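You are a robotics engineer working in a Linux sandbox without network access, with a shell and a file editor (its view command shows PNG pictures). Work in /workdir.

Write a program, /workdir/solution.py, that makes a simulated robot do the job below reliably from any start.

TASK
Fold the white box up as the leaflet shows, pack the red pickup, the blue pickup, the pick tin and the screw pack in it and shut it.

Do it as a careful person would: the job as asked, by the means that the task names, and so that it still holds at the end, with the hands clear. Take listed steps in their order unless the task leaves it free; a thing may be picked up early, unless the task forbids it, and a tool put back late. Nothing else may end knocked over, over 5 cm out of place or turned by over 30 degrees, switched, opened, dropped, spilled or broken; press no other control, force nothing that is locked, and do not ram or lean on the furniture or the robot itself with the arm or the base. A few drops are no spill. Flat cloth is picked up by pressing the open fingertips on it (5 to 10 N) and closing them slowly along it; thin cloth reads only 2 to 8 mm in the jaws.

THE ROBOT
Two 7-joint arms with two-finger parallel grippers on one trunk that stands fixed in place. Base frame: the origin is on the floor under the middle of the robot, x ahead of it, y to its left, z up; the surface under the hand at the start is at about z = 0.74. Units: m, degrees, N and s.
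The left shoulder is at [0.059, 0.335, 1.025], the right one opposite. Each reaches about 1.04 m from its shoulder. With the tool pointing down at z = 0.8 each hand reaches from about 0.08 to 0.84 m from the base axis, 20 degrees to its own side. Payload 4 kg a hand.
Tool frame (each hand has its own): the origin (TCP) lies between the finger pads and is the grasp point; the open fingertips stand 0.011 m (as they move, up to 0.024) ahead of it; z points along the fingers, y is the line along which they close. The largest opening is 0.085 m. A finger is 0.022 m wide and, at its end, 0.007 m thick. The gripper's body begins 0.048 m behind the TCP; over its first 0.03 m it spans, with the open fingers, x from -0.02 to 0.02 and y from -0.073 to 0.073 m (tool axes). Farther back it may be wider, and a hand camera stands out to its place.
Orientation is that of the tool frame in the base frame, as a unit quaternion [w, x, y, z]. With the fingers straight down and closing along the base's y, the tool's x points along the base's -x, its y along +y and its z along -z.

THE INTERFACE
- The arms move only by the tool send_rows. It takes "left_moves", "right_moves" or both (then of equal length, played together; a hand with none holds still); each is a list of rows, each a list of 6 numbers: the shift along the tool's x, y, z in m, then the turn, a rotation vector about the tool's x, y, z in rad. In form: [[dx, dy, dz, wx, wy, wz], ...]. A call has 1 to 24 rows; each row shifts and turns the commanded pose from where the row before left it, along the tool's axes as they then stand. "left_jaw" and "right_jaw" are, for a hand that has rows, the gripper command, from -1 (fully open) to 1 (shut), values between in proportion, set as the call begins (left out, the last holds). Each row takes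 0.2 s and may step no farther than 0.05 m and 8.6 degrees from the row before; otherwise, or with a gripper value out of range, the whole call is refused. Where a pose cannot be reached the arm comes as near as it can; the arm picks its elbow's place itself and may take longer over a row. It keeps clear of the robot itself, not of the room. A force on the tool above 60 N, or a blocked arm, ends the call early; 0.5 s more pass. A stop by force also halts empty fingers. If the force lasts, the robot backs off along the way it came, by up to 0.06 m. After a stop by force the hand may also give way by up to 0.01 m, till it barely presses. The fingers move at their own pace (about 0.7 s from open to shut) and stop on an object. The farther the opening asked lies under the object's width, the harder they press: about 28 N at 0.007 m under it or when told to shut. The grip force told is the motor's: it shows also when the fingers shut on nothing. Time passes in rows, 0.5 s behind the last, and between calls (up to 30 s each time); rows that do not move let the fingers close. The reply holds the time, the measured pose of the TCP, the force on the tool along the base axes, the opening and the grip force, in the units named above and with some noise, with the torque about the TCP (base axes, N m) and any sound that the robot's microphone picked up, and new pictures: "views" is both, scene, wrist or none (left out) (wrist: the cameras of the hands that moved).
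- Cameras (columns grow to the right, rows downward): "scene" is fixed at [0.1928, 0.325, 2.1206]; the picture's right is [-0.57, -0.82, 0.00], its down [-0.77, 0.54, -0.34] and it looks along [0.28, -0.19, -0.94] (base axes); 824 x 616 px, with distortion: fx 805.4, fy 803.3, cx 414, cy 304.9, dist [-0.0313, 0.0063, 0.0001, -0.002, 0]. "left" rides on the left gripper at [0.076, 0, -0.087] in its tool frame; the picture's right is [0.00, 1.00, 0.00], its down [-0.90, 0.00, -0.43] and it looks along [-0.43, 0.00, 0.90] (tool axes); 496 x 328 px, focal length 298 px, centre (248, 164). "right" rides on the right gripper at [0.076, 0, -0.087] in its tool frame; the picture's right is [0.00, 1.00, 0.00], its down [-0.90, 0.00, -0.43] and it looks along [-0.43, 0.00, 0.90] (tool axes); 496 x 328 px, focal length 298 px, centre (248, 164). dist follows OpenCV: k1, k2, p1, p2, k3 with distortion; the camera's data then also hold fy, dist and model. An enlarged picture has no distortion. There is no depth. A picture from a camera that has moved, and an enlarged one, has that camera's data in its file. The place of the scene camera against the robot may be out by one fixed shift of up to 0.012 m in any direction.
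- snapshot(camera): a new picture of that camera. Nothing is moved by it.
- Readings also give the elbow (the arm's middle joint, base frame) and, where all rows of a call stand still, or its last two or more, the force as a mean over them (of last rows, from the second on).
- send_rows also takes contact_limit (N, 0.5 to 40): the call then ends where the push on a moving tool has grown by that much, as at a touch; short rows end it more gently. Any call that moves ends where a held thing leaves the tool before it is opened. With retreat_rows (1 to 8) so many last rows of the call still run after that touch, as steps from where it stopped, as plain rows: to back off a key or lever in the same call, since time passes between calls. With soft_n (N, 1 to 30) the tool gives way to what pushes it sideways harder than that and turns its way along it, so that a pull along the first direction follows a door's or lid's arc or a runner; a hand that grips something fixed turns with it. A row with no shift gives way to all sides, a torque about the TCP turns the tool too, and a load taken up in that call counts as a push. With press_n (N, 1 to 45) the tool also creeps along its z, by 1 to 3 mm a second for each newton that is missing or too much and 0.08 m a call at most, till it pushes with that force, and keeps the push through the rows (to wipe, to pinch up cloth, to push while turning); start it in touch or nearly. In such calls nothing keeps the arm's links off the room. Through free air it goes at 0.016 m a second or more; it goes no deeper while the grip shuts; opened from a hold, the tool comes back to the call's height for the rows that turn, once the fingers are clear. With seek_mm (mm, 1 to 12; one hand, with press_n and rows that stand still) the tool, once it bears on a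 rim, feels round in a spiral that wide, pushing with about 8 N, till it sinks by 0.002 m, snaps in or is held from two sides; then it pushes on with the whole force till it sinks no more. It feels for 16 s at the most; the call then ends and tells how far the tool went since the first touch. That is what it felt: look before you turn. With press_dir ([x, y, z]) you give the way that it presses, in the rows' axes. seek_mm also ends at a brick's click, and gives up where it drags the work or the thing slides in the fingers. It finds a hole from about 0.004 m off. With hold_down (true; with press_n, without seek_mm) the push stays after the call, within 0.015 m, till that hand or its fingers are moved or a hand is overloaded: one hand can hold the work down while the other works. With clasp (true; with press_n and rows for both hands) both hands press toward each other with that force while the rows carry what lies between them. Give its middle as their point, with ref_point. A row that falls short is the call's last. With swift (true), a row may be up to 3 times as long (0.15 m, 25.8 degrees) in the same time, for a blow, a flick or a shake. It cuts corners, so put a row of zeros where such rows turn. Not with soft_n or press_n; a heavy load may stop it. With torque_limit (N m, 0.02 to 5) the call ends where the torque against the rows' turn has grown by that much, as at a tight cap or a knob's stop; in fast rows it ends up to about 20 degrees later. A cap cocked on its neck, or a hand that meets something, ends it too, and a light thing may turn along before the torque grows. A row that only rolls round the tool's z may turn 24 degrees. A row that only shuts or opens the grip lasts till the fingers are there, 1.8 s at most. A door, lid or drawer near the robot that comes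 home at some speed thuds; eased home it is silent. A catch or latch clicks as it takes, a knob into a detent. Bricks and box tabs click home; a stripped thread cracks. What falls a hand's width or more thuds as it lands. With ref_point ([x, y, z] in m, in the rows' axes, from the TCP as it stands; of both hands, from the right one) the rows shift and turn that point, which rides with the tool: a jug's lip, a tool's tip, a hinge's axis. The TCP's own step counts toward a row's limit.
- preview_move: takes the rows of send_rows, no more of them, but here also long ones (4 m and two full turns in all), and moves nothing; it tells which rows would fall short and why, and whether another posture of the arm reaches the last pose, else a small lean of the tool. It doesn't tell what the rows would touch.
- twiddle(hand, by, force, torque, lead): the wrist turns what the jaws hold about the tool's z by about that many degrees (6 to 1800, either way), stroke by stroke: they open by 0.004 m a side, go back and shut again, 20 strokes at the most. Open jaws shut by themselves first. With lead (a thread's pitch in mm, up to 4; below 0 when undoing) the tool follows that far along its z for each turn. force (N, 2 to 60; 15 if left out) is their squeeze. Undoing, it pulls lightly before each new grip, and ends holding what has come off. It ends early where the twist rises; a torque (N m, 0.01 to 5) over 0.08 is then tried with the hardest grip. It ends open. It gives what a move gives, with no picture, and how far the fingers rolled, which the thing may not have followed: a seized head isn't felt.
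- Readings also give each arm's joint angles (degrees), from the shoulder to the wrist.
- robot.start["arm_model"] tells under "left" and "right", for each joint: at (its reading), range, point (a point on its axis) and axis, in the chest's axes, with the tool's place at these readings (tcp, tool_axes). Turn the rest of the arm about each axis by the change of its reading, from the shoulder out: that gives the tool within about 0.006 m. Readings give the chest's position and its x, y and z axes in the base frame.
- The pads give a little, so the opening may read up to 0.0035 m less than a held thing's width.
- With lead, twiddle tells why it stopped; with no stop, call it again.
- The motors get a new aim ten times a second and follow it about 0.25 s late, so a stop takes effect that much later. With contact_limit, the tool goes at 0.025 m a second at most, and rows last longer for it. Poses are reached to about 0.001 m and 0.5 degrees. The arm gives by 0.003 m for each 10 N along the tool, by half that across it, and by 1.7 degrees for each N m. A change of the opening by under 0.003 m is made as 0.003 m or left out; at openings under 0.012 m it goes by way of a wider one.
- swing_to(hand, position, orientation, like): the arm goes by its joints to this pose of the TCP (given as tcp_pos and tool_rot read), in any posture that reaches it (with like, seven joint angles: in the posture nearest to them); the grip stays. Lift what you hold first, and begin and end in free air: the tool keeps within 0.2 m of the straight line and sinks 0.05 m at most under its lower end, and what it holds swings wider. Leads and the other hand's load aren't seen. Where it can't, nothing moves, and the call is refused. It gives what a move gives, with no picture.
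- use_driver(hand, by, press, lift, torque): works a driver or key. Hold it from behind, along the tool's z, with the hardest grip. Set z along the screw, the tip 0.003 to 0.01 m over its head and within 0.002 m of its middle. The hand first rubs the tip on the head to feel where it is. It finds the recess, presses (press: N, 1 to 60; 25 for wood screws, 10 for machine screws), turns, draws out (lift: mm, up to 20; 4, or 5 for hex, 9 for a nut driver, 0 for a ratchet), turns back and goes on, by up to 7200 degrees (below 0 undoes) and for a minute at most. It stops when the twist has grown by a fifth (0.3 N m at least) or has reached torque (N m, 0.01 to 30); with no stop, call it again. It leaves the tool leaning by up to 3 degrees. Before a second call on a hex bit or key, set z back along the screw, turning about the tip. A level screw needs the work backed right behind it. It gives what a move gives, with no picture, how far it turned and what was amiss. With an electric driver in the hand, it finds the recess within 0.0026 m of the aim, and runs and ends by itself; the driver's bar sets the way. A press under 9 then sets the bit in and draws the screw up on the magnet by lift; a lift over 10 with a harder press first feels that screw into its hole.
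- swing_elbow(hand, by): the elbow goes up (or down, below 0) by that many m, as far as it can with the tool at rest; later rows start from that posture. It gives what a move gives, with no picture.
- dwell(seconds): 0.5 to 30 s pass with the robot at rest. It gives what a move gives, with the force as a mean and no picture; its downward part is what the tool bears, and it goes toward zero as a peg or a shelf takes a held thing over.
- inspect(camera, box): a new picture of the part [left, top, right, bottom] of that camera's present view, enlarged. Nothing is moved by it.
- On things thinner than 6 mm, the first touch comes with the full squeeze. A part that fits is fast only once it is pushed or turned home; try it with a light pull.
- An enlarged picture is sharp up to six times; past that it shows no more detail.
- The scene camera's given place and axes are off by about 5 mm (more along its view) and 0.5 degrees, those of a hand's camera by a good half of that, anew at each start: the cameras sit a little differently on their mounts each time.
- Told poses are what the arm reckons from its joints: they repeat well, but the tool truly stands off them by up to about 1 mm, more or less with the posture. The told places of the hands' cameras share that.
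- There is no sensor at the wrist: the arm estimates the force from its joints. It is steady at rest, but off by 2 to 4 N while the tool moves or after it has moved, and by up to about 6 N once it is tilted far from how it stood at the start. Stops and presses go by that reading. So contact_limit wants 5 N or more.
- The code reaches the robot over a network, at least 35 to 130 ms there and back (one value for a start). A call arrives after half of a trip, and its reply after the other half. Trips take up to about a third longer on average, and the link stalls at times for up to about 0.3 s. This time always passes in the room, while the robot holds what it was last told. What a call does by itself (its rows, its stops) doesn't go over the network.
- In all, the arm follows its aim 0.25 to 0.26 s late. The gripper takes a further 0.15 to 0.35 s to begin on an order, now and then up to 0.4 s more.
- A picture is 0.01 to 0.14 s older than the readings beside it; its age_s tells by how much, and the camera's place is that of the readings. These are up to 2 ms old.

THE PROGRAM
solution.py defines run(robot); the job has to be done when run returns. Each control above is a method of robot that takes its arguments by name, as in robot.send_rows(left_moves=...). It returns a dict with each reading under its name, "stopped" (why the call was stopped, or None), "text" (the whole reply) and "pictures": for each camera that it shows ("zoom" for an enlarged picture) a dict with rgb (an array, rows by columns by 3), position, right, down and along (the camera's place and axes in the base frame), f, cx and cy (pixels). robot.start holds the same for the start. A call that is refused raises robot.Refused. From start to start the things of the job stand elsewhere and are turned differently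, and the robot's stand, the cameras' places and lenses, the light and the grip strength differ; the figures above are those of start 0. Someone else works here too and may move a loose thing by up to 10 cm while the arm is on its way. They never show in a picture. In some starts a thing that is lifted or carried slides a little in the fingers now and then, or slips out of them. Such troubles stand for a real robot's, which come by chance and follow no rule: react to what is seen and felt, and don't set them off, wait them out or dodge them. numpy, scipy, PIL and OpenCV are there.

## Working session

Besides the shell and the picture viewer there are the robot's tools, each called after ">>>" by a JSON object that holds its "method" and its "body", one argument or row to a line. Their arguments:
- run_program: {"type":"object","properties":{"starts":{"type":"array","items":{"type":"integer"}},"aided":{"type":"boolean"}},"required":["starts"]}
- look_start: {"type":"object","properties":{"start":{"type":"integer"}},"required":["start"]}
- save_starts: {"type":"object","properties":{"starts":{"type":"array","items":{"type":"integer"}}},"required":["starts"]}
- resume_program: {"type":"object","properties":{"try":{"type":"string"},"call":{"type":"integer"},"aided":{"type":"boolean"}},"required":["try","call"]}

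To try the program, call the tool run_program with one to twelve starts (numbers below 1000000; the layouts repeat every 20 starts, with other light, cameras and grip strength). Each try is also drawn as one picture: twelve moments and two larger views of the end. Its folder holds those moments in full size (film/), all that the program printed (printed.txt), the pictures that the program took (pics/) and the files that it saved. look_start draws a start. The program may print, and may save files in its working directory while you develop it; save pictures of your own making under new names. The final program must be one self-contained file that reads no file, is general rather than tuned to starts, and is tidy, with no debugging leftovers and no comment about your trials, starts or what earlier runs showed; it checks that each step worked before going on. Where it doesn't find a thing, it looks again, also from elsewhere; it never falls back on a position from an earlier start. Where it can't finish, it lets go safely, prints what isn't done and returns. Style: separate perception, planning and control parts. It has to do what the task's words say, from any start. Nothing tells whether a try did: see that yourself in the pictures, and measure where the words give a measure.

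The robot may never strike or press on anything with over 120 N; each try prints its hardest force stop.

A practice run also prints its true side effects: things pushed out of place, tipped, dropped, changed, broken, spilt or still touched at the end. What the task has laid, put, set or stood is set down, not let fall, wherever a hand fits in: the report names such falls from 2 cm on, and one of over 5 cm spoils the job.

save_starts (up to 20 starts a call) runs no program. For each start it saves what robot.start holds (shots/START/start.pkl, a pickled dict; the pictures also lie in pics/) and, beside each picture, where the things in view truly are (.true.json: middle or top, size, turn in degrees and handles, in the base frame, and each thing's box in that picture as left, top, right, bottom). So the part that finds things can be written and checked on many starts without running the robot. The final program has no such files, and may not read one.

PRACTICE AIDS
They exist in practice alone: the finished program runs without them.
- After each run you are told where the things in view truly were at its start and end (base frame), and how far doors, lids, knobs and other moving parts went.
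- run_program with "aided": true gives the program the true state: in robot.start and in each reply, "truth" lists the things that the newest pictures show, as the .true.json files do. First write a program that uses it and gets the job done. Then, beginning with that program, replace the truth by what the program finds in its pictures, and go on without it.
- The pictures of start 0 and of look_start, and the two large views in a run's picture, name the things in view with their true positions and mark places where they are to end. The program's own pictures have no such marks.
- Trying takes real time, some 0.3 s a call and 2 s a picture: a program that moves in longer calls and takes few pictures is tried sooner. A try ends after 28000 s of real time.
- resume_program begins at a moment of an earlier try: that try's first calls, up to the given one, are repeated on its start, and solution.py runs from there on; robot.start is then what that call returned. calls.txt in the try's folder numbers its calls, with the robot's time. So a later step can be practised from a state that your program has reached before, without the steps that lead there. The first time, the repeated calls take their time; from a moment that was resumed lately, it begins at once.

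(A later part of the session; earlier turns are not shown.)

```bash
cd /workdir; wc -l src/*.py keep/src_069/*.py; cat src/p0_models.py
```

```text
   133 src/aid.py
   276 src/p0_models.py
   483 src/p1_perception.py
   473 src/p2_planning.py
   194 src/p3_control.py
   568 src/p4_job.py
   133 keep/src_069/aid.py
   254 keep/src_069/p0_models.py
   434 keep/src_069/p1_perception.py
   473 keep/src_069/p2_planning.py
   194 keep/src_069/p3_control.py
   566 keep/src_069/p4_job.py
  4181 total
"""Fold the white mailer box as its leaflet shows, pack four things in it and shut it.

Lengths are in mm and angles in degrees. The bench frame is the robot's base frame raised to the
bench top. The box frame has its origin on the bench under the middle of the box's floor, with X
away from the robot and Y toward the lid.
"""
import re
from collections import namedtuple
from contextlib import suppress

import cv2
import numpy as np
from scipy.optimize import least_squares
from scipy.spatial.transform import Rotation

inv = np.linalg.inv
norm = np.linalg.norm


class Trouble(Exception):
    """A step of the job could not be done."""


class Slip(Trouble):
    """The thing that was being carried has left the fingers."""


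# --------------------------------------------------------------------------------------------
# Geometry
# --------------------------------------------------------------------------------------------

def sind(angle):
    return np.sin(np.radians(angle))


def cosd(angle):
    return np.cos(np.radians(angle))


def unit(vector):
    return np.asarray(vector, float) / norm(vector)


def wrapped(angle, period=360):
    return (angle + period / 2) % period - period / 2


def rot(axis, angle):
    return cv2.Rodrigues(unit(axis) * np.radians(angle))[0]


def rx(angle):
    return rot((1, 0, 0), angle)


def ry(angle):
    return rot((0, 1, 0), angle)


def rz(angle):
    return rot((0, 0, 1), angle)


def pose(rotation=np.eye(3), point=(0, 0, 0)):
    matrix = np.eye(4)
    matrix[:3, :3] = rotation
    matrix[:3, 3] = point
    return matrix


def shift(x=0, y=0, z=0):
    return pose(point=(x, y, z))


def level_pose(x, y, yaw):
    return pose(rz(yaw), (x, y, 0))


def yaw_of(frame):
    return np.degrees(np.arctan2(frame[1, 0], frame[0, 0]))


def apply(frame, points):
    return np.asarray(points, float) @ frame[:3, :3].T + frame[:3, 3]


def turn(point, axis, angle):
    """The rigid motion about the line through point along axis."""
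    rotation = rot(axis, angle)
    return pose(rotation, np.asarray(point, float) - rotation @ point)


def difference(start, end):
    """Shift and rotation vector (rad) from start to end, in the axes of start."""
    step = inv(start) @ end
    return step[:3, 3], Rotation.from_matrix(step[:3, :3]).as_rotvec()


# --------------------------------------------------------------------------------------------
# Models: the grippers, the box and the things to pack
# --------------------------------------------------------------------------------------------

HANDS = ('left', 'right')
OTHER = {'left': 'right', 'right': 'left'}
BENCH_HEIGHT = 740.0
FULL_OPENING = 85.3
TIP = 24.0            # from the TCP to the end of the shut fingers
HALF_FINGER = 11.0    # half a finger's width
WRIST = 309.0         # from the TCP back to the middle of the wrist
CAMERA_PLACE = np.array([76.0, 0.0, -87.0])
CAMERA_PITCH = 25.5
DOWN = np.diag([-1.0, 1.0, -1.0])


def tip_length(opening):
    """The fingertips draw back on an arc as they open."""
    return TIP - 0.94 * (56.8 - np.sqrt(57 ** 2 - (opening / 2 - 5) ** 2))


def attitude(spin=0, lean=0, toward=0):
    """Fingers down, spun about the vertical, with the wrist leaning to the azimuth `toward`."""
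    return rot((-sind(toward), cosd(toward), 0), lean) @ rz(spin) @ DOWN


def tool(point, rotation, opening=0, offset=(0, 0), depth=0):
    """The TCP pose that puts a point of the fingers at `point`.

    That point lies `depth` behind the fingertips, and `offset` from the tool's axis.
    """
    return pose(rotation, point - rotation @ (*offset, tip_length(opening) - depth))


def gripper_blocks(opening):
    """The gripper, its camera and the wrist as blocks in the tool frame: (block, axis, low/high)."""
    half, end = opening / 2, tip_length(opening)
    knuckle = max(60, 30 + half)
    return np.array([
        (-11, 11, half, half + 11.5, end - 40, end), (-11, 11, -half - 11.5, -half, end - 40, end),
        (-13.5, 13.5, half, half + 30, -48, end - 40), (-13.5, 13.5, -half - 30, -half, -48, end - 40),
        (-19, 19, -knuckle, knuckle, -70, -48), (-19, 19, -40, 40, -96, -70),
        (-35, 35, -35, 35, -200, -96), (-44, 44, -44, 44, -350, -200),
        (64, 98, -12, 12, -116, -84), (35, 82, -45, 45, -161, -136), (-55, -32, -12, 12, -119, -81),
    ], float).reshape(-1, 3, 2)


def gripper_skin(opening, spacing=14):
    """Points all over the gripper's surface, in the tool frame."""
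    skin = []
    for block in gripper_blocks(opening):
        ticks = [np.linspace(low, high, int((high - low) / spacing) + 2) for low, high in block]
        grid = np.stack(np.meshgrid(*ticks), -1).reshape(-1, 3)
        skin.append(grid[((grid == block[:, 0]) | (grid == block[:, 1])).sum(1) >= 2])
    return np.concatenate(skin)


Panel = namedtuple('Panel', 'parent pivot axis outline cuts')
HALF_CARD = 1.5
SIDE_HINGE, SIDE_HEIGHT, EAR_HINGE, WING_HINGE = 86.5, 48.5, 73.2, 81.5
FRONT_HINGE, TOP_HINGE, INNER_HINGE, INNER_EDGE = -76.5, -124.7, -131.7, -176.5
BACK_HINGE, LID_HINGE, FLAP_HINGE, FLAP_EDGE = 76.6, 124.9, 267.8, 307.0
ENDS = {'near': -1, 'far': 1}


def blank_panels():
    """The panels of the flat blank, parents first. `cuts` are the free edges of each."""
    def mirrored(line):
        return [(-x, y) for x, y in line[::-1]]

    def across(parent, y, way, half, open_end=False):
        cuts = [half + mirrored(half)] if open_end else [half, mirrored(half)]
        return Panel(parent, (0, y, HALF_CARD), (way, 0, 0), half + mirrored(half), cuts)

    base = [(SIDE_HINGE, FRONT_HINGE), (SIDE_HINGE, BACK_HINGE)]
    slot = [(30, -72), (30, -67.2), (66.5, -67.2), (66.5, -72), (30, -72)]
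    panels = {
        'base': Panel(None, None, None, base + mirrored(base), [slot, mirrored(slot)]),
        'front': across('base', FRONT_HINGE, -1, [(88, FRONT_HINGE), (88, TOP_HINGE)]),
        'top': across('front', TOP_HINGE, -1, [(84.5, TOP_HINGE), (84, INNER_HINGE)]),
        'inner': across('top', INNER_HINGE, -1, [(84, INNER_HINGE), (81.5, INNER_EDGE), (64.5, INNER_EDGE),
                                                 (64.5, -179.5), (31.5, -179.5), (31.5, INNER_EDGE)], True),
        'back': across('base', BACK_HINGE, 1, [(87, BACK_HINGE), (87, LID_HINGE)]),
        'lid': across('back', LID_HINGE, 1, [(82.5, LID_HINGE), (82.5, FLAP_HINGE)])._replace(cuts=[]),
        'flap': across('lid', FLAP_HINGE, 1, [(77.5, FLAP_HINGE), (66.5, FLAP_EDGE)], True),
    }
    for end, sign in ENDS.items():
        def here(line):
            return [(sign * x, y) for x, y in line]

        edge = SIDE_HINGE + SIDE_HEIGHT
        side = here([(SIDE_HINGE, -EAR_HINGE), (edge, -EAR_HINGE), (edge, EAR_HINGE), (SIDE_HINGE, EAR_HINGE)])
        wing = here([(82.5, 131), (92, 134), (98, 138), (106, 148), (114, 162), (121.5, 176), (121.5, 246), (82.5, 261)])
        panels[f'{end}_side'] = Panel('base', (sign * SIDE_HINGE, 0, HALF_CARD), (0, -sign, 0), side, [side[1:3]])
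        panels[f'{end}_wing'] = Panel('lid', (sign * WING_HINGE, 0, HALF_CARD), (0, -sign, 0), wing, [wing])
        for name, way, length in (('front', -1, 132.5), ('back', 1, 128.5)):
            ear = here([(90, way * EAR_HINGE), (90, way * length), (124, way * length),
                        (133.5, way * (length - 19.5)), (133.5, way * EAR_HINGE)])
            panels[f'{end}_{name}_ear'] = Panel(f'{end}_side', (0, way * EAR_HINGE, HALF_CARD), (way, 0, 0), ear, [ear])
    return panels


PANELS = blank_panels()


def folded(name, **angles):
    """Where a panel goes, from the flat blank to the box frame, with the hinges at these angles."""
    panel = PANELS[name]
    if panel.parent is None:
        return np.eye(4)
    return folded(panel.parent, **angles) @ turn(panel.pivot, panel.axis, angles.get(name, 0))


def lineage(name):
    """The hinges between the box's floor and a panel."""
    return [] if name == 'base' else [name] + lineage(PANELS[name].parent)


class Carton:
    """What is known of the box: its pose on the bench and the angle of every hinge."""

    def __init__(self, frame):
        self.frame = frame
        self.angles = {name: 0.0 for name in PANELS if name != 'base'}

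    def places(self, **changed):
        """Where each panel goes, from the flat blank to the bench."""
        angles, places = {**self.angles, **changed}, {'base': self.frame}
        for name in self.angles:
            panel = PANELS[name]
            places[name] = places[panel.parent] @ turn(panel.pivot, panel.axis, angles[name])
        return places


def raised(points, z=0.0):
    points = np.asarray(points, float)
    return np.concatenate([points, np.full(points.shape[:-1] + (1,), z)], -1)


Kind = namedtuple('Kind', 'colour round size place')
ITEMS = {   # in packing order; `size` is length, width and height, and `place` x, y and yaw in the box frame
    'red pickup': Kind('red', False, (89, 38, 21), (-30, 30, 0)),
    'blue pickup': Kind('blue', False, (89, 38, 21), (-30, -26, 0)),
    'pick tin': Kind('gold', True, (48, 48, 19), (46, 34, 0)),
    'screw pack': Kind('green', False, (60, 36, 19), (49, -27, -90)),
}
LABEL_RADIUS = 16.5   # of the tin's lid


class Item:
    """A thing to pack as it lies: the frame under its middle, and its size along that frame's axes."""

    def __init__(self, name, frame, size=None):
        self.name, self.frame, self.kind = name, frame, ITEMS[name]
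        self.size = self.length, self.width, self.height = size or self.kind.size
        self.middle = apply(frame, (0, 0, self.height / 2))

    def at(self, frame):
        return Item(self.name, frame, self.size)

    def outline(self):
        if self.kind.round:
            around = np.arange(0, 360, 20)
            return np.c_[cosd(around), sind(around)] * self.width / 2
        return np.array([(1, 1), (-1, 1), (-1, -1), (1, -1)]) * (self.length / 2, self.width / 2)

    def corners(self):
        return apply(self.frame, np.r_[raised(self.outline()), raised(self.outline(), self.height)])

    def footprint(self):
        return convex_outline(self.corners())

    def stands_upright(self):
        return self.size == self.kind.size and self.frame[2, 2] > 0.999 and self.frame[2, 3] < 5


def convex_outline(points):
    return cv2.convexHull(points[:, :2].astype(np.float32))[:, 0]
```

```bash
cd /workdir; cat src/p1_perception.py
```

```text
# --------------------------------------------------------------------------------------------
# Perception
# --------------------------------------------------------------------------------------------

def tool_pose(reading, hand):
    w, x, y, z = reading[f'{hand}_tool_rot']
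    point = np.array(reading[f'{hand}_tcp_pos']) * 1000 - (0, 0, BENCH_HEIGHT)
    return pose(Rotation.from_quat([x, y, z, w]).as_matrix(), point)


class Camera:
    """What is learnt about a hand's camera: its error of mounting and the colour of the bench in it."""

    def __init__(self, rgb):
        self.mount = np.zeros(6)
        tones = self.tones(rgb).reshape(-1, 3)
        warm = tones[(tones[:, 0] - tones[:, 1] > 0.35) & (tones[:, 2] > 3.8)]
        self.wood = np.median(warm if len(warm) > 500 else tones, axis=0)

    @staticmethod
    def tones(rgb):
        """Redness, blueness and brightness, all logarithmic."""
        red, green, blue = cv2.split(np.log(cv2.GaussianBlur(rgb.astype(np.float32), (0, 0), 0.8) + 4))
        return np.dstack([red - green, blue - green, green])


class View:
    """A hand camera's picture, with the places of both grippers when it was taken."""

    def __init__(self, camera, picture, reading):
        self.camera = camera
        self.picture = picture
        self.told = pose(np.c_[picture['right'], picture['down'], picture['along']],
                         np.array(picture['position']) * 1000 - (0, 0, BENCH_HEIGHT))
        self.grippers = [(tool_pose(reading, hand), reading[f'{hand}_width'] * 1000) for hand in HANDS]
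        self.white = self._whiteness()
        self.masks = self._colour_masks()
        self.clear = self._clear_of_grippers()

    def eye(self):
        mount = self.camera.mount
        return self.told @ pose(cv2.Rodrigues(np.radians(mount[3:]))[0], mount[:3])

    def project(self, points):
        """Column and row of bench points; pixel centres lie at whole numbers."""
        local = apply(inv(self.eye()), points)
        depth = np.maximum(local[..., 2], 1.0)
        x, y = local[..., 0] / depth, local[..., 1] / depth
        picture = self.picture
        k1, k2, p1, p2, k3 = picture.get('dist', np.zeros(5))
        r2 = np.minimum(x * x + y * y, 2.0)
        gain = 1 + r2 * (k1 + r2 * (k2 + r2 * k3))
        x, y = x * gain + 2 * p1 * x * y + p2 * (r2 + 2 * x * x), y * gain + 2 * p2 * x * y + p1 * (r2 + 2 * y * y)
        return np.stack([picture['cx'] + picture['f'] * x, picture['cy'] + picture.get('fy', picture['f']) * y], -1) - 0.5

    @staticmethod
    def sample(image, pixels):
        pixels = np.clip(pixels, -1e4, 1e4).astype(np.float32)
        return cv2.remap(image, pixels[..., 0], pixels[..., 1], cv2.INTER_LINEAR)

    def _whiteness(self):
        """About 1 on lit card, and 0 on wood and brown cut edges, whether lit or in shadow."""
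        red, _, blue = cv2.split(cv2.GaussianBlur(self.picture['rgb'].astype(np.float32), (0, 0), 0.6))
        white = blue - red * np.exp(self.camera.wood[1] - self.camera.wood[0])
        return (white / max(np.percentile(white, 95), 40)).astype(np.float32)

    def _colour_masks(self):
        red, blue, light = cv2.split((Camera.tones(self.picture['rgb']) - self.camera.wood).astype(np.float32))
        masks = {
            'wood': (np.abs(red + 0.3 * blue) < 0.11) & (blue > -0.42) & (blue < 0.13 + 0.2 * np.clip(light + 0.3, -0.3, 0.2)) & (light > -1.2),
            'card': (np.abs(red + 0.19) < 0.16) & (blue > 0.2) & (blue < 0.56) & (light > -0.75),
            'red': (red + 0.62 * blue > 0.38) & (blue > -0.3) & (red > 0.1),
            'blue': (blue - 0.5 * red > 0.73) & (blue > 0.5),
            'green': (red + 0.4 * blue < -0.23) & (blue < 0.42),
            'gold': (blue < -0.33) & (np.abs(red) < 0.45) & (light > -1.5),
            'yellowish': (blue < -0.15) & (np.abs(red) < 0.4) & (light > -1.0),
            'black': (light < -0.35) & (blue > 0.0) & (np.abs(red + 0.15) < 0.3),
        }
        return {name: mask.astype(np.float32) for name, mask in masks.items()}

    def _clear_of_grippers(self):
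        clear = np.ones(self.white.shape, np.float32)
        to_eye = inv(self.eye())
        for frame, opening in self.grippers:
            for block in gripper_blocks(opening):
                ticks = [np.linspace(low - 2, high + 2, 4) for low, high in block]
                points = apply(frame, np.stack(np.meshgrid(*ticks), -1).reshape(-1, 3))
                points = points[apply(to_eye, points)[:, 2] > 25]
                if len(points) > 2:
                    cv2.fillConvexPoly(clear, cv2.convexHull(np.round(self.project(points)).astype(np.int32)), 0)
        clear[[0, -1]] = clear[:, [0, -1]] = 0
        return clear


class Grid:
    """A top view of a part of the bench; rows run along y and columns along x."""

    def __init__(self, low, high, cell):
        self.low, self.cell = np.array(low, float), cell
        self.points = np.stack(np.meshgrid(np.arange(low[0], high[0], cell), np.arange(low[1], high[1], cell)), -1)
        self.shape = self.points.shape[:2]

    def cells(self, points):
        return (np.asarray(points, float)[..., :2] - self.low) / self.cell

    def at(self, image, points):
        cells = np.round(self.cells(points)).astype(int)
        return image[np.clip(cells[..., 1], 0, self.shape[0] - 1), np.clip(cells[..., 0], 0, self.shape[1] - 1)]

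    def drawn(self, polygons, margin=0):
        image = np.zeros(self.shape, np.uint8)
        for polygon in polygons:
            cv2.fillPoly(image, [np.round(self.cells(polygon) * 16).astype(np.int32)], 1, shift=4)
        return self.distance(image > 0) <= margin

    def distance(self, mask):
        """How far each cell is from the mask."""
        return cv2.distanceTransform((~mask).astype(np.uint8), cv2.DIST_L2, cv2.DIST_MASK_PRECISE) * self.cell

    def seen(self, view, colour, z=0.0):
        """Where the view shows that colour at height z, and where it shows the bench at all."""
        pixels = view.project(raised(self.points, z))
        clear = view.sample(view.clear, pixels) > 0.99
        return (view.sample(view.masks[colour], pixels) > 0.5) & clear, clear


BENCH = Grid((60, -620), (1060, 860), 4)


def blank_polygons(frame):
    return [apply(frame, raised(panel.outline)) for panel in PANELS.values()]


def find_blank(views):
    """The rough pose of the flat blank anywhere on the bench, or None."""
    card, seen = np.sum([BENCH.seen(view, 'card', 3) for view in views], axis=0)
    evidence = ((2 * card - seen) / np.maximum(seen, 1)).astype(np.float32)
    stamp = Grid((-280, -280), (281, 281), BENCH.cell)
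    border = stamp.shape[0] // 2
    evidence = np.pad(evidence, border)
    best_score, best = 0.9, None
    for yaw in range(-180, 180, 3):
        centred = pose(rz(yaw)) @ shift(y=-64)
        polygons = blank_polygons(centred)
        inside = stamp.drawn(polygons)
        around = stamp.drawn(polygons, 20) & ~inside
        template = (inside / inside.sum() - around / around.sum()).astype(np.float32)
        _, score, _, (column, row) = cv2.minMaxLoc(cv2.matchTemplate(evidence, template, cv2.TM_CCORR))
        if score > best_score:
            best_score, best = score, shift(*BENCH.points[row, column]) @ centred
    return best


def find_item(view, name, near=None, radius=160):
    """A thing that stands upright on the bench or the box's floor, or None."""
    kind = ITEMS[name]
    grid = Grid((120, -560), (1000, 500), 2.5) if near is None else Grid(near[:2] - radius, near[:2] + radius, 1)
    frame = find_tin(view, *kind.size[1:], grid) if kind.round else find_block(view, kind.colour, *kind.size, grid)
    return None if frame is None else Item(name, frame)


def find_tin(view, width, height, grid):
    """The tin is known by its black label within a golden rim."""
    def mean(mask, inner, outer):
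        ticks = np.arange(-int(outer / grid.cell), int(outer / grid.cell) + 1) * grid.cell
        radius = np.hypot(*np.meshgrid(ticks, ticks))
        ring = ((radius >= inner) & (radius <= outer)).astype(np.float32)
        return cv2.filter2D(mask.astype(np.float32), -1, ring / ring.sum(), borderType=cv2.BORDER_CONSTANT)

    black, clear = grid.seen(view, 'black', height)
    gold, _ = grid.seen(view, 'yellowish', height)
    score = mean(black, 9, LABEL_RADIUS) - mean(black, LABEL_RADIUS + 1, width / 2 - 2)
    score[(mean(gold, LABEL_RADIUS + 1, width / 2 - 1) < 0.3) | (mean(clear, 0, LABEL_RADIUS + 4) < 0.98)] = 0
    if score.max() < 0.3:
        return None
    peak = norm(grid.points - grid.points.reshape(-1, 2)[score.argmax()], axis=2) < 6
    return level_pose(*np.average(grid.points[peak], 0, np.maximum(score[peak] - 0.8 * score.max(), 0)), 0)


def find_block(view, colour, length, width, height, grid):
    """A block of one colour stands where its outlines at the heights of its top and its foot overlap."""
    tops, clear = grid.seen(view, colour, height)
    feet, _ = grid.seen(view, colour, 2)
    hidden = grid.distance(~clear) < 2 * grid.cell
    best_error, best = 16, None
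    for outline in blobs(tops, grid):
        top = cv2.fillConvexPoly(np.zeros(grid.shape, np.uint8), outline, 1) > 0
        for foot_outline in blobs(feet, grid):
            both = top & (cv2.fillConvexPoly(np.zeros(grid.shape, np.uint8), foot_outline, 1) > 0)
            if both.sum() * grid.cell ** 2 < 0.5 * length * width or (both & hidden).any():
                continue
            centre, sides, yaw = cv2.minAreaRect(grid.points[both].astype(np.float32))
            error = abs(max(sides) + grid.cell - length) + abs(min(sides) + grid.cell - width)
            if error < best_error:
                best_error, best = error, level_pose(*centre, yaw + 90 * (sides[1] > sides[0]))
    return best


def blobs(mask, grid, least=1000):
    """Convex outlines, in cells, of the mask's patches that are about as large as a thing to pack."""
    size = int(5 / grid.cell) | 1
    mask = cv2.morphologyEx(mask.astype(np.uint8), cv2.MORPH_CLOSE, np.ones((size, size), np.uint8))
    hulls = [cv2.convexHull(c) for c in cv2.findContours(mask, cv2.RETR_EXTERNAL, cv2.CHAIN_APPROX_SIMPLE)[0]]
    return [hull for hull in hulls if least < cv2.contourArea(hull) * grid.cell ** 2 < 8000]


SILHOUETTE_LEVEL = 15.0
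COMPASS = np.array([cosd(np.arange(0, 360, 15)), sind(np.arange(0, 360, 15))])


def silhouette(view, name, near, radius):
    """The patch of a thing's colour that is nearest to a point, as it falls on a level plane, or None."""
    grid = Grid(near[:2] - radius, near[:2] + radius, radius / 180)
    mask = opened(grid.seen(view, ITEMS[name].colour, SILHOUETTE_LEVEL)[0], int(3 / grid.cell) | 1)
    outlines = [grid.low + grid.cell * hull[:, 0] for hull in blobs(mask, grid, 600)]
    return min(outlines, key=lambda outline: norm(outline.mean(0) - near[:2]), default=None)


def fit_item(views, name, near):
    """A thing that may lie any way up, from its silhouettes in several views, or None."""
    seen = [(view.eye()[:3, 3], silhouette(view, name, near, 160)) for view in views]
    seen = [(eye, outline) for eye, outline in seen if outline is not None]
    if len(seen) < 2:
        return None
    eyes = np.array([eye for eye, _ in seen])[:, None]
    extents = np.array([(outline @ COMPASS).max(0) + 0.5 for _, outline in seen])
    body = Item(name, shift(z=-ITEMS[name].size[2] / 2)).corners()

    def errors(values):
        """A silhouette may fall short of the thing, which may be partly hidden, but not stand out of it."""
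        points = body @ cv2.Rodrigues(values[3:])[0].T + values[:3]
        cast = eyes + (points - eyes) * (eyes[..., 2:] - SILHOUETTE_LEVEL) / (eyes[..., 2:] - points[:, 2:])
        excess = ((cast[..., :2] @ COMPASS).max(1) - extents).ravel()
        return np.r_[np.minimum(excess, np.log1p(np.abs(excess))), 3 * min(points[:, 2].min(), 0)]

    middle = (*np.mean([outline.mean(0) for _, outline in seen], 0), 20)
    guesses = [np.r_[middle, Rotation.from_euler('xyz', (roll, pitch, yaw), degrees=True).as_rotvec()]
               for roll in (0, 45, 90, 135) for pitch in (0, -40, 40, 80) for yaw in range(0, 180, 15)]
    guesses.sort(key=lambda guess: norm(errors(guess)))
    best = min((least_squares(errors, guess, x_scale=(1, 1, 1, 0.03, 0.03, 0.03), max_nfev=30) for guess in guesses[:16]),
               key=lambda fit: fit.cost)
    if np.sqrt(np.mean(best.fun ** 2)) > 1.6:
        return None
    return lying_item(name, cv2.Rodrigues(best.x[3:])[0], best.x[:3])


def lying_item(name, rotation, middle):
    """The thing with its axes named anew: x along it, y across it and as level as can be, and z upward."""
    length, width, height = ITEMS[name].size
    along, across, up = rotation.T
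    if ITEMS[name].round:
        across = unit(np.cross((0, 0, 1), up))
        along = np.cross(across, up)
    elif abs(across[2]) > abs(up[2]):
        across, width, height = up, height, width
    across = across * np.copysign(1, np.cross(along, across)[2])
    frame = pose(np.c_[along, across, np.cross(along, across)], middle)
    if frame[2, 2] > cosd(10):
        frame = pose(rz(yaw_of(frame)), (*middle[:2], height / 2 if middle[2] < height / 2 + 8 else middle[2]))
    return Item(name, frame @ shift(z=-height / 2), (length, width, height))


def opened(mask, size):
    """The mask without its parts that are narrower than so many cells."""
    return cv2.morphologyEx(mask.astype(np.uint8), cv2.MORPH_OPEN, np.ones((size, size), np.uint8)) > 0


class Bench:
    """The bench top as seen from several sides: its extent and what stands on it besides the job's things."""

    def __init__(self, views, blank, items):
        votes, seen = np.sum([BENCH.seen(view, 'wood') for view in views], axis=0)
        x, y = BENCH.points[..., 0], BENCH.points[..., 1]
        surely_wood = opened(votes > 0.55 * seen, 2)
        self.front = x[:, surely_wood.sum(0) * BENCH.cell > 150].min()
        self.wall = y[surely_wood.sum(1) * BENCH.cell > 100].max()
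        own = BENCH.drawn(blank_polygons(blank), 10) | BENCH.drawn([item.footprint() for item in items], 18)
        blocked = opened((~(surely_wood | own) & (x > self.front + 10)) | (y > self.wall), 2)
        tall = opened(blocked, 22)
        self.room = BENCH.distance(blocked)
        self.headroom = BENCH.distance(tall)


def dotted(line, spacing=6.0):
    """Points along a chain of straight edges, clear of the corners, and the edges' directions there."""
    points, along = [], []
    for start, end in zip(np.array(line[:-1], float), np.array(line[1:], float)):
        count = int(norm(end - start) / spacing)
        points += [start + (end - start) * (k + 0.5) / count for k in range(count)]
        along += [unit(end - start)] * count
    return raised(np.reshape(points, (-1, 2)), HALF_CARD), raised(np.reshape(along, (-1, 2)))


def cut_edges(name):
    """Points on a panel's cut edges, with the direction that leads off the card."""
    panel = PANELS[name]
    points, along = (np.concatenate(part) for part in zip(*map(dotted, panel.cuts or [[]])))
    outward = np.cross(along, (0, 0, 1))
    if name != 'base':
        outline = np.float32(panel.outline)
        inward = [cv2.pointPolygonTest(outline, tuple(p[:2]), False) > 0 for p in points + 1.5 * outward]
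        outward[np.array(inward, bool)] *= -1
    return points, outward


BLANK_GRID = Grid((-145, -190), (145, 320), 1)
PANEL_MAPS = {name: BLANK_GRID.drawn([panel.outline], 1) for name, panel in PANELS.items()}
CUT_EDGES = {name: cut_edges(name) for name in PANELS}
CREASES = {name: dotted([panel.outline[0], panel.outline[-1]])[0] for name, panel in PANELS.items() if name != 'base'}


class Outline:
    """The points of the box's edges that a view should show, and the way off the card at each."""

    def __init__(self, view, places):
        self.view, self.places = view, places
        self.eye = view.eye()[:3, 3]
        cuts = [self._cut_edge(name) for name in PANELS]
        folds = [self._fold(name) for name in CREASES]
        panels, points, along, outward = (np.concatenate(part) for part in zip(*cuts, *folds))
        is_fold = np.arange(len(points)) >= sum(len(cut[0]) for cut in cuts)
        pixels = view.project(points)
        tangents = view.project(points + along) - pixels
        normals = tangents[:, ::-1] * (1, -1) / np.maximum(norm(tangents, axis=1, keepdims=True), 1e-6)
        normals *= np.sign(np.sum((view.project(points + outward) - pixels) * normals, axis=1, keepdims=True))
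        shown = (view.sample(view.clear, pixels[None])[0] > 0.99) & (norm(tangents, axis=1) > 0.25)
        shown &= ~self._meets_card(points, 0, 0.985) & ~(is_fold & self._meets_card(points + 3 * outward, 0, np.inf))
        self.panels, self.points, self.pixels, self.normals = (a[shown] for a in (panels, points, pixels, normals))

    def _cut_edge(self, name):
        """The cut edges of the face that is turned to the camera."""
        place = self.places[name]
        points, outward = CUT_EDGES[name]
        rays = apply(inv(place), self.eye) - points
        facing = rays[:, 2] / norm(rays, axis=1)
        points = points + np.outer(np.sign(facing), (0, 0, HALF_CARD))
        points, outward = apply(place, points[abs(facing) > 0.06]), outward[abs(facing) > 0.06] @ place[:3, :3].T
        return np.full(len(points), name, object), points, np.cross(outward, place[:3, 2]), outward

    def _fold(self, name):
        """A crease, where both of its panels lie to one side of it in the picture."""
        panel, place = PANELS[name], self.places[name]
        flat_way = np.cross((0, 0, 1), panel.axis)
        child, parent = place[:3, :3] @ flat_way, -self.places[panel.parent][:3, :3] @ flat_way
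        points, axis = apply(place, CREASES[name]), place[:3, :3] @ panel.axis
        across = unit(np.cross(axis, self.eye - points[0]))
        outward = -across * np.sign(across @ (child + parent))
        count = len(points) if max(outward @ child, outward @ parent) < 0.03 else 0
        return (np.full(count, name, object), points[:count] + HALF_CARD * outward,
                np.tile(axis, (count, 1)), np.tile(outward, (count, 1)))

    def _meets_card(self, points, nearest, farthest):
        """Whether the rays from the camera to these points meet a panel between two shares of the way."""
        met = np.zeros(len(points), bool)
        for name, place in self.places.items():
            to_blank = inv(place)
            eye, ends = apply(to_blank, self.eye), apply(to_blank, points)
            share = (eye[2] - HALF_CARD) / (eye[2] - ends[:, 2] + 1e-9)
            hits = np.clip(eye + share[:, None] * (ends - eye), -1e4, 1e4)
            met |= (share > nearest) & (share < farthest) & BLANK_GRID.at(PANEL_MAPS[name], hits)
        return met

    def search(self, reach):
        """The distance in pixels to the best drop in whiteness near each point, and that drop."""
        if not len(self.points):
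            return np.zeros(0), np.zeros(0)
        offsets = np.arange(-reach - 1.5, reach + 1.6, 0.5)
        across = self.pixels[:, None] + offsets[:, None] * self.normals[:, None]
        tangents = self.normals[:, None, ::-1] * (1, -1)
        profile = np.mean([self.view.sample(self.view.white, across + k * tangents) for k in (-1.5, 0, 1.5)], axis=0)
        drops, offsets = profile[:, :-4] - profile[:, 4:], offsets[2:-2]
        best = 1 + np.argmax(np.minimum(drops, 0.3 + 0.2 * drops)[:, 1:-1] * (1 - 0.3 * abs(offsets[1:-1]) / reach), axis=1)
        before, peak, after = (drops[np.arange(len(best)), best + k] for k in (-1, 0, 1))
        fraction = np.clip((before - after) / np.minimum(2 * (before - 2 * peak + after), -1e-6), -1, 1)
        return offsets[best] + 0.5 * fraction, peak

    def support(self):
        """For each point, from 0 to 1, how well the picture shows an edge there."""
        return np.clip(self.search(1.0)[1] / 0.22, 0, 1)

    def slopes(self, velocities):
        """How fast the edges move across themselves in the picture, for each field of velocities."""
        return np.sum((self.view.project(self.points + 0.01 * velocities) - self.pixels) * self.normals, axis=-1).T / 0.01

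    def spin(self, point, axis):
        """The points' velocities for one degree about an axis."""
        return np.radians(np.cross(axis, self.points - point))


def refine(carton, views, spreads, cameras=(), reaches=(9, 5, 3, 2, 2)):
    """Fit the box's pose, the hinges in `spreads` and these cameras' mounts to the edges in the views."""
    def values():
        return np.concatenate([carton.frame[:2, 3], [yaw_of(carton.frame)], [carton.angles[name] for name in spreads],
                               *[camera.mount for camera in cameras]])

    def fields(outline):
        slide = [np.broadcast_to(axis, outline.points.shape) for axis in np.eye(3)[:2]]
        slide.append(outline.spin(carton.frame[:3, 3], (0, 0, 1)))
        for name in spreads:
            place, panel = outline.places[name], PANELS[name]
            moved = np.array([name in lineage(other) for other in outline.panels])
            slide.append(outline.spin(apply(place, panel.pivot), place[:3, :3] @ panel.axis) * moved[:, None])
        for camera in cameras:
            axes = -outline.view.eye()[:3, :3].T * (camera is outline.view.camera)
            slide += [np.broadcast_to(axis, outline.points.shape) for axis in axes]
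            slide += [outline.spin(outline.eye, axis) for axis in axes]
        return np.array(slide)

    expected = values()
    expected[len(expected) - 6 * len(cameras):] = 0
    stiffness = 1 / np.array([20, 20, 10, *spreads.values(), *[3, 3, 3, 0.3, 0.3, 0.3] * len(cameras)]) ** 2
    for reach in reaches:
        outlines = [outline for outline in (Outline(view, carton.places()) for view in views) if len(outline.points)]
        if not outlines:
            return
        slopes = np.concatenate([outline.slopes(fields(outline)) for outline in outlines])
        offsets, drops = np.concatenate([outline.search(reach) for outline in outlines], axis=1)
        step = np.zeros(len(expected))
        for scale in (reach, reach / 2, reach / 4, reach / 4):
            weights = 0.3 * np.clip(drops / 0.15 - 0.5, 0, 1) / (1 + ((offsets - slopes @ step) / max(scale, 0.8)) ** 2) ** 2
            step = np.linalg.solve(slopes.T * weights @ slopes + np.diag(stiffness),
                                   slopes.T * weights @ offsets + stiffness * (expected - values()))
        fitted = values() + step
        carton.frame = level_pose(*fitted[:3])
        carton.angles.update(zip(spreads, fitted[3:]))
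        for camera, mount in zip(cameras, fitted[3 + len(spreads):].reshape(-1, 6)):
            camera.mount = mount


def agreement(views, places):
    """The count of edge points that the views bear out, less those that they belie, and the share borne out."""
    support = np.concatenate([Outline(view, places).support() for view in views])
    return np.sum(support - 0.45), np.sum(support) / max(len(support), 40)


def relocate(carton, view):
    """Search the bench around the box's last pose for the pose that suits the view best."""
    white = cv2.GaussianBlur(np.minimum(view.white, 0.6) * view.clear, (0, 0), 2.5)
    outline = Outline(view, carton.places())
    inside, outside = (apply(inv(carton.frame), outline.points[::3]), 5 * outline.normals[::3])
    ticks = np.arange(-126, 127, 6.0)
    moves = raised(np.stack(np.meshgrid(ticks, ticks), -1).reshape(-1, 1, 2))
    best_score, best = -np.inf, carton.frame
    for yaw in range(-42, 43, 3) if len(inside) else ():
        frame = carton.frame @ pose(rz(yaw))
        pixels = view.project(apply(frame, inside) + moves)
        scores = (view.sample(white, pixels - outside) - view.sample(white, pixels + outside)).sum(1)
        if scores.max() > best_score:
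            best_score, best = scores.max(), shift(*moves[scores.argmax(), 0]) @ frame
    carton.frame = best


def fit_carton(carton, views, hinges=()):
    """Update the box's pose and angles from the views; `hinges` may be anywhere. False if they do not show it."""
    def settle():
        spreads = {name: 2 for name, angle in carton.angles.items() if angle > 10}
        refine(carton, views, {**spreads, **dict.fromkeys(hinges, 6)})
        for name in hinges:
            trials = [carton.angles[name], *range(0, 130, 3)]
            scores = [agreement(views, carton.places(**{name: angle}))[0] for angle in trials]
            if max(scores) > scores[0] + 4:
                carton.angles[name] = float(trials[np.argmax(scores)])
        if hinges:
            refine(carton, views, {**spreads, **dict.fromkeys(hinges, 6)}, reaches=(4, 2, 2))
        return agreement(views, carton.places()), carton.frame, carton.angles

    frame, angles = carton.frame, dict(carton.angles)
    fits = [settle()]
    if fits[0][0][1] < 0.7:
        carton.frame, carton.angles = frame, dict(angles)
        relocate(carton, views[0])
        fits.append(settle())
    (_, share), carton.frame, carton.angles = max(fits, key=lambda fit: fit[0][0])
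    if share < 0.5:
        carton.frame, carton.angles = frame, angles
    return share >= 0.5


def calibrate_cameras(carton, views):
    """Find the hand cameras' mounting errors from views of the flat blank from several sides."""
    refine(carton, views, {}, reaches=(12, 8))
    refine(carton, views, {}, list({id(view.camera): view.camera for view in views}.values()), (8, 5, 3, 2, 2))
```

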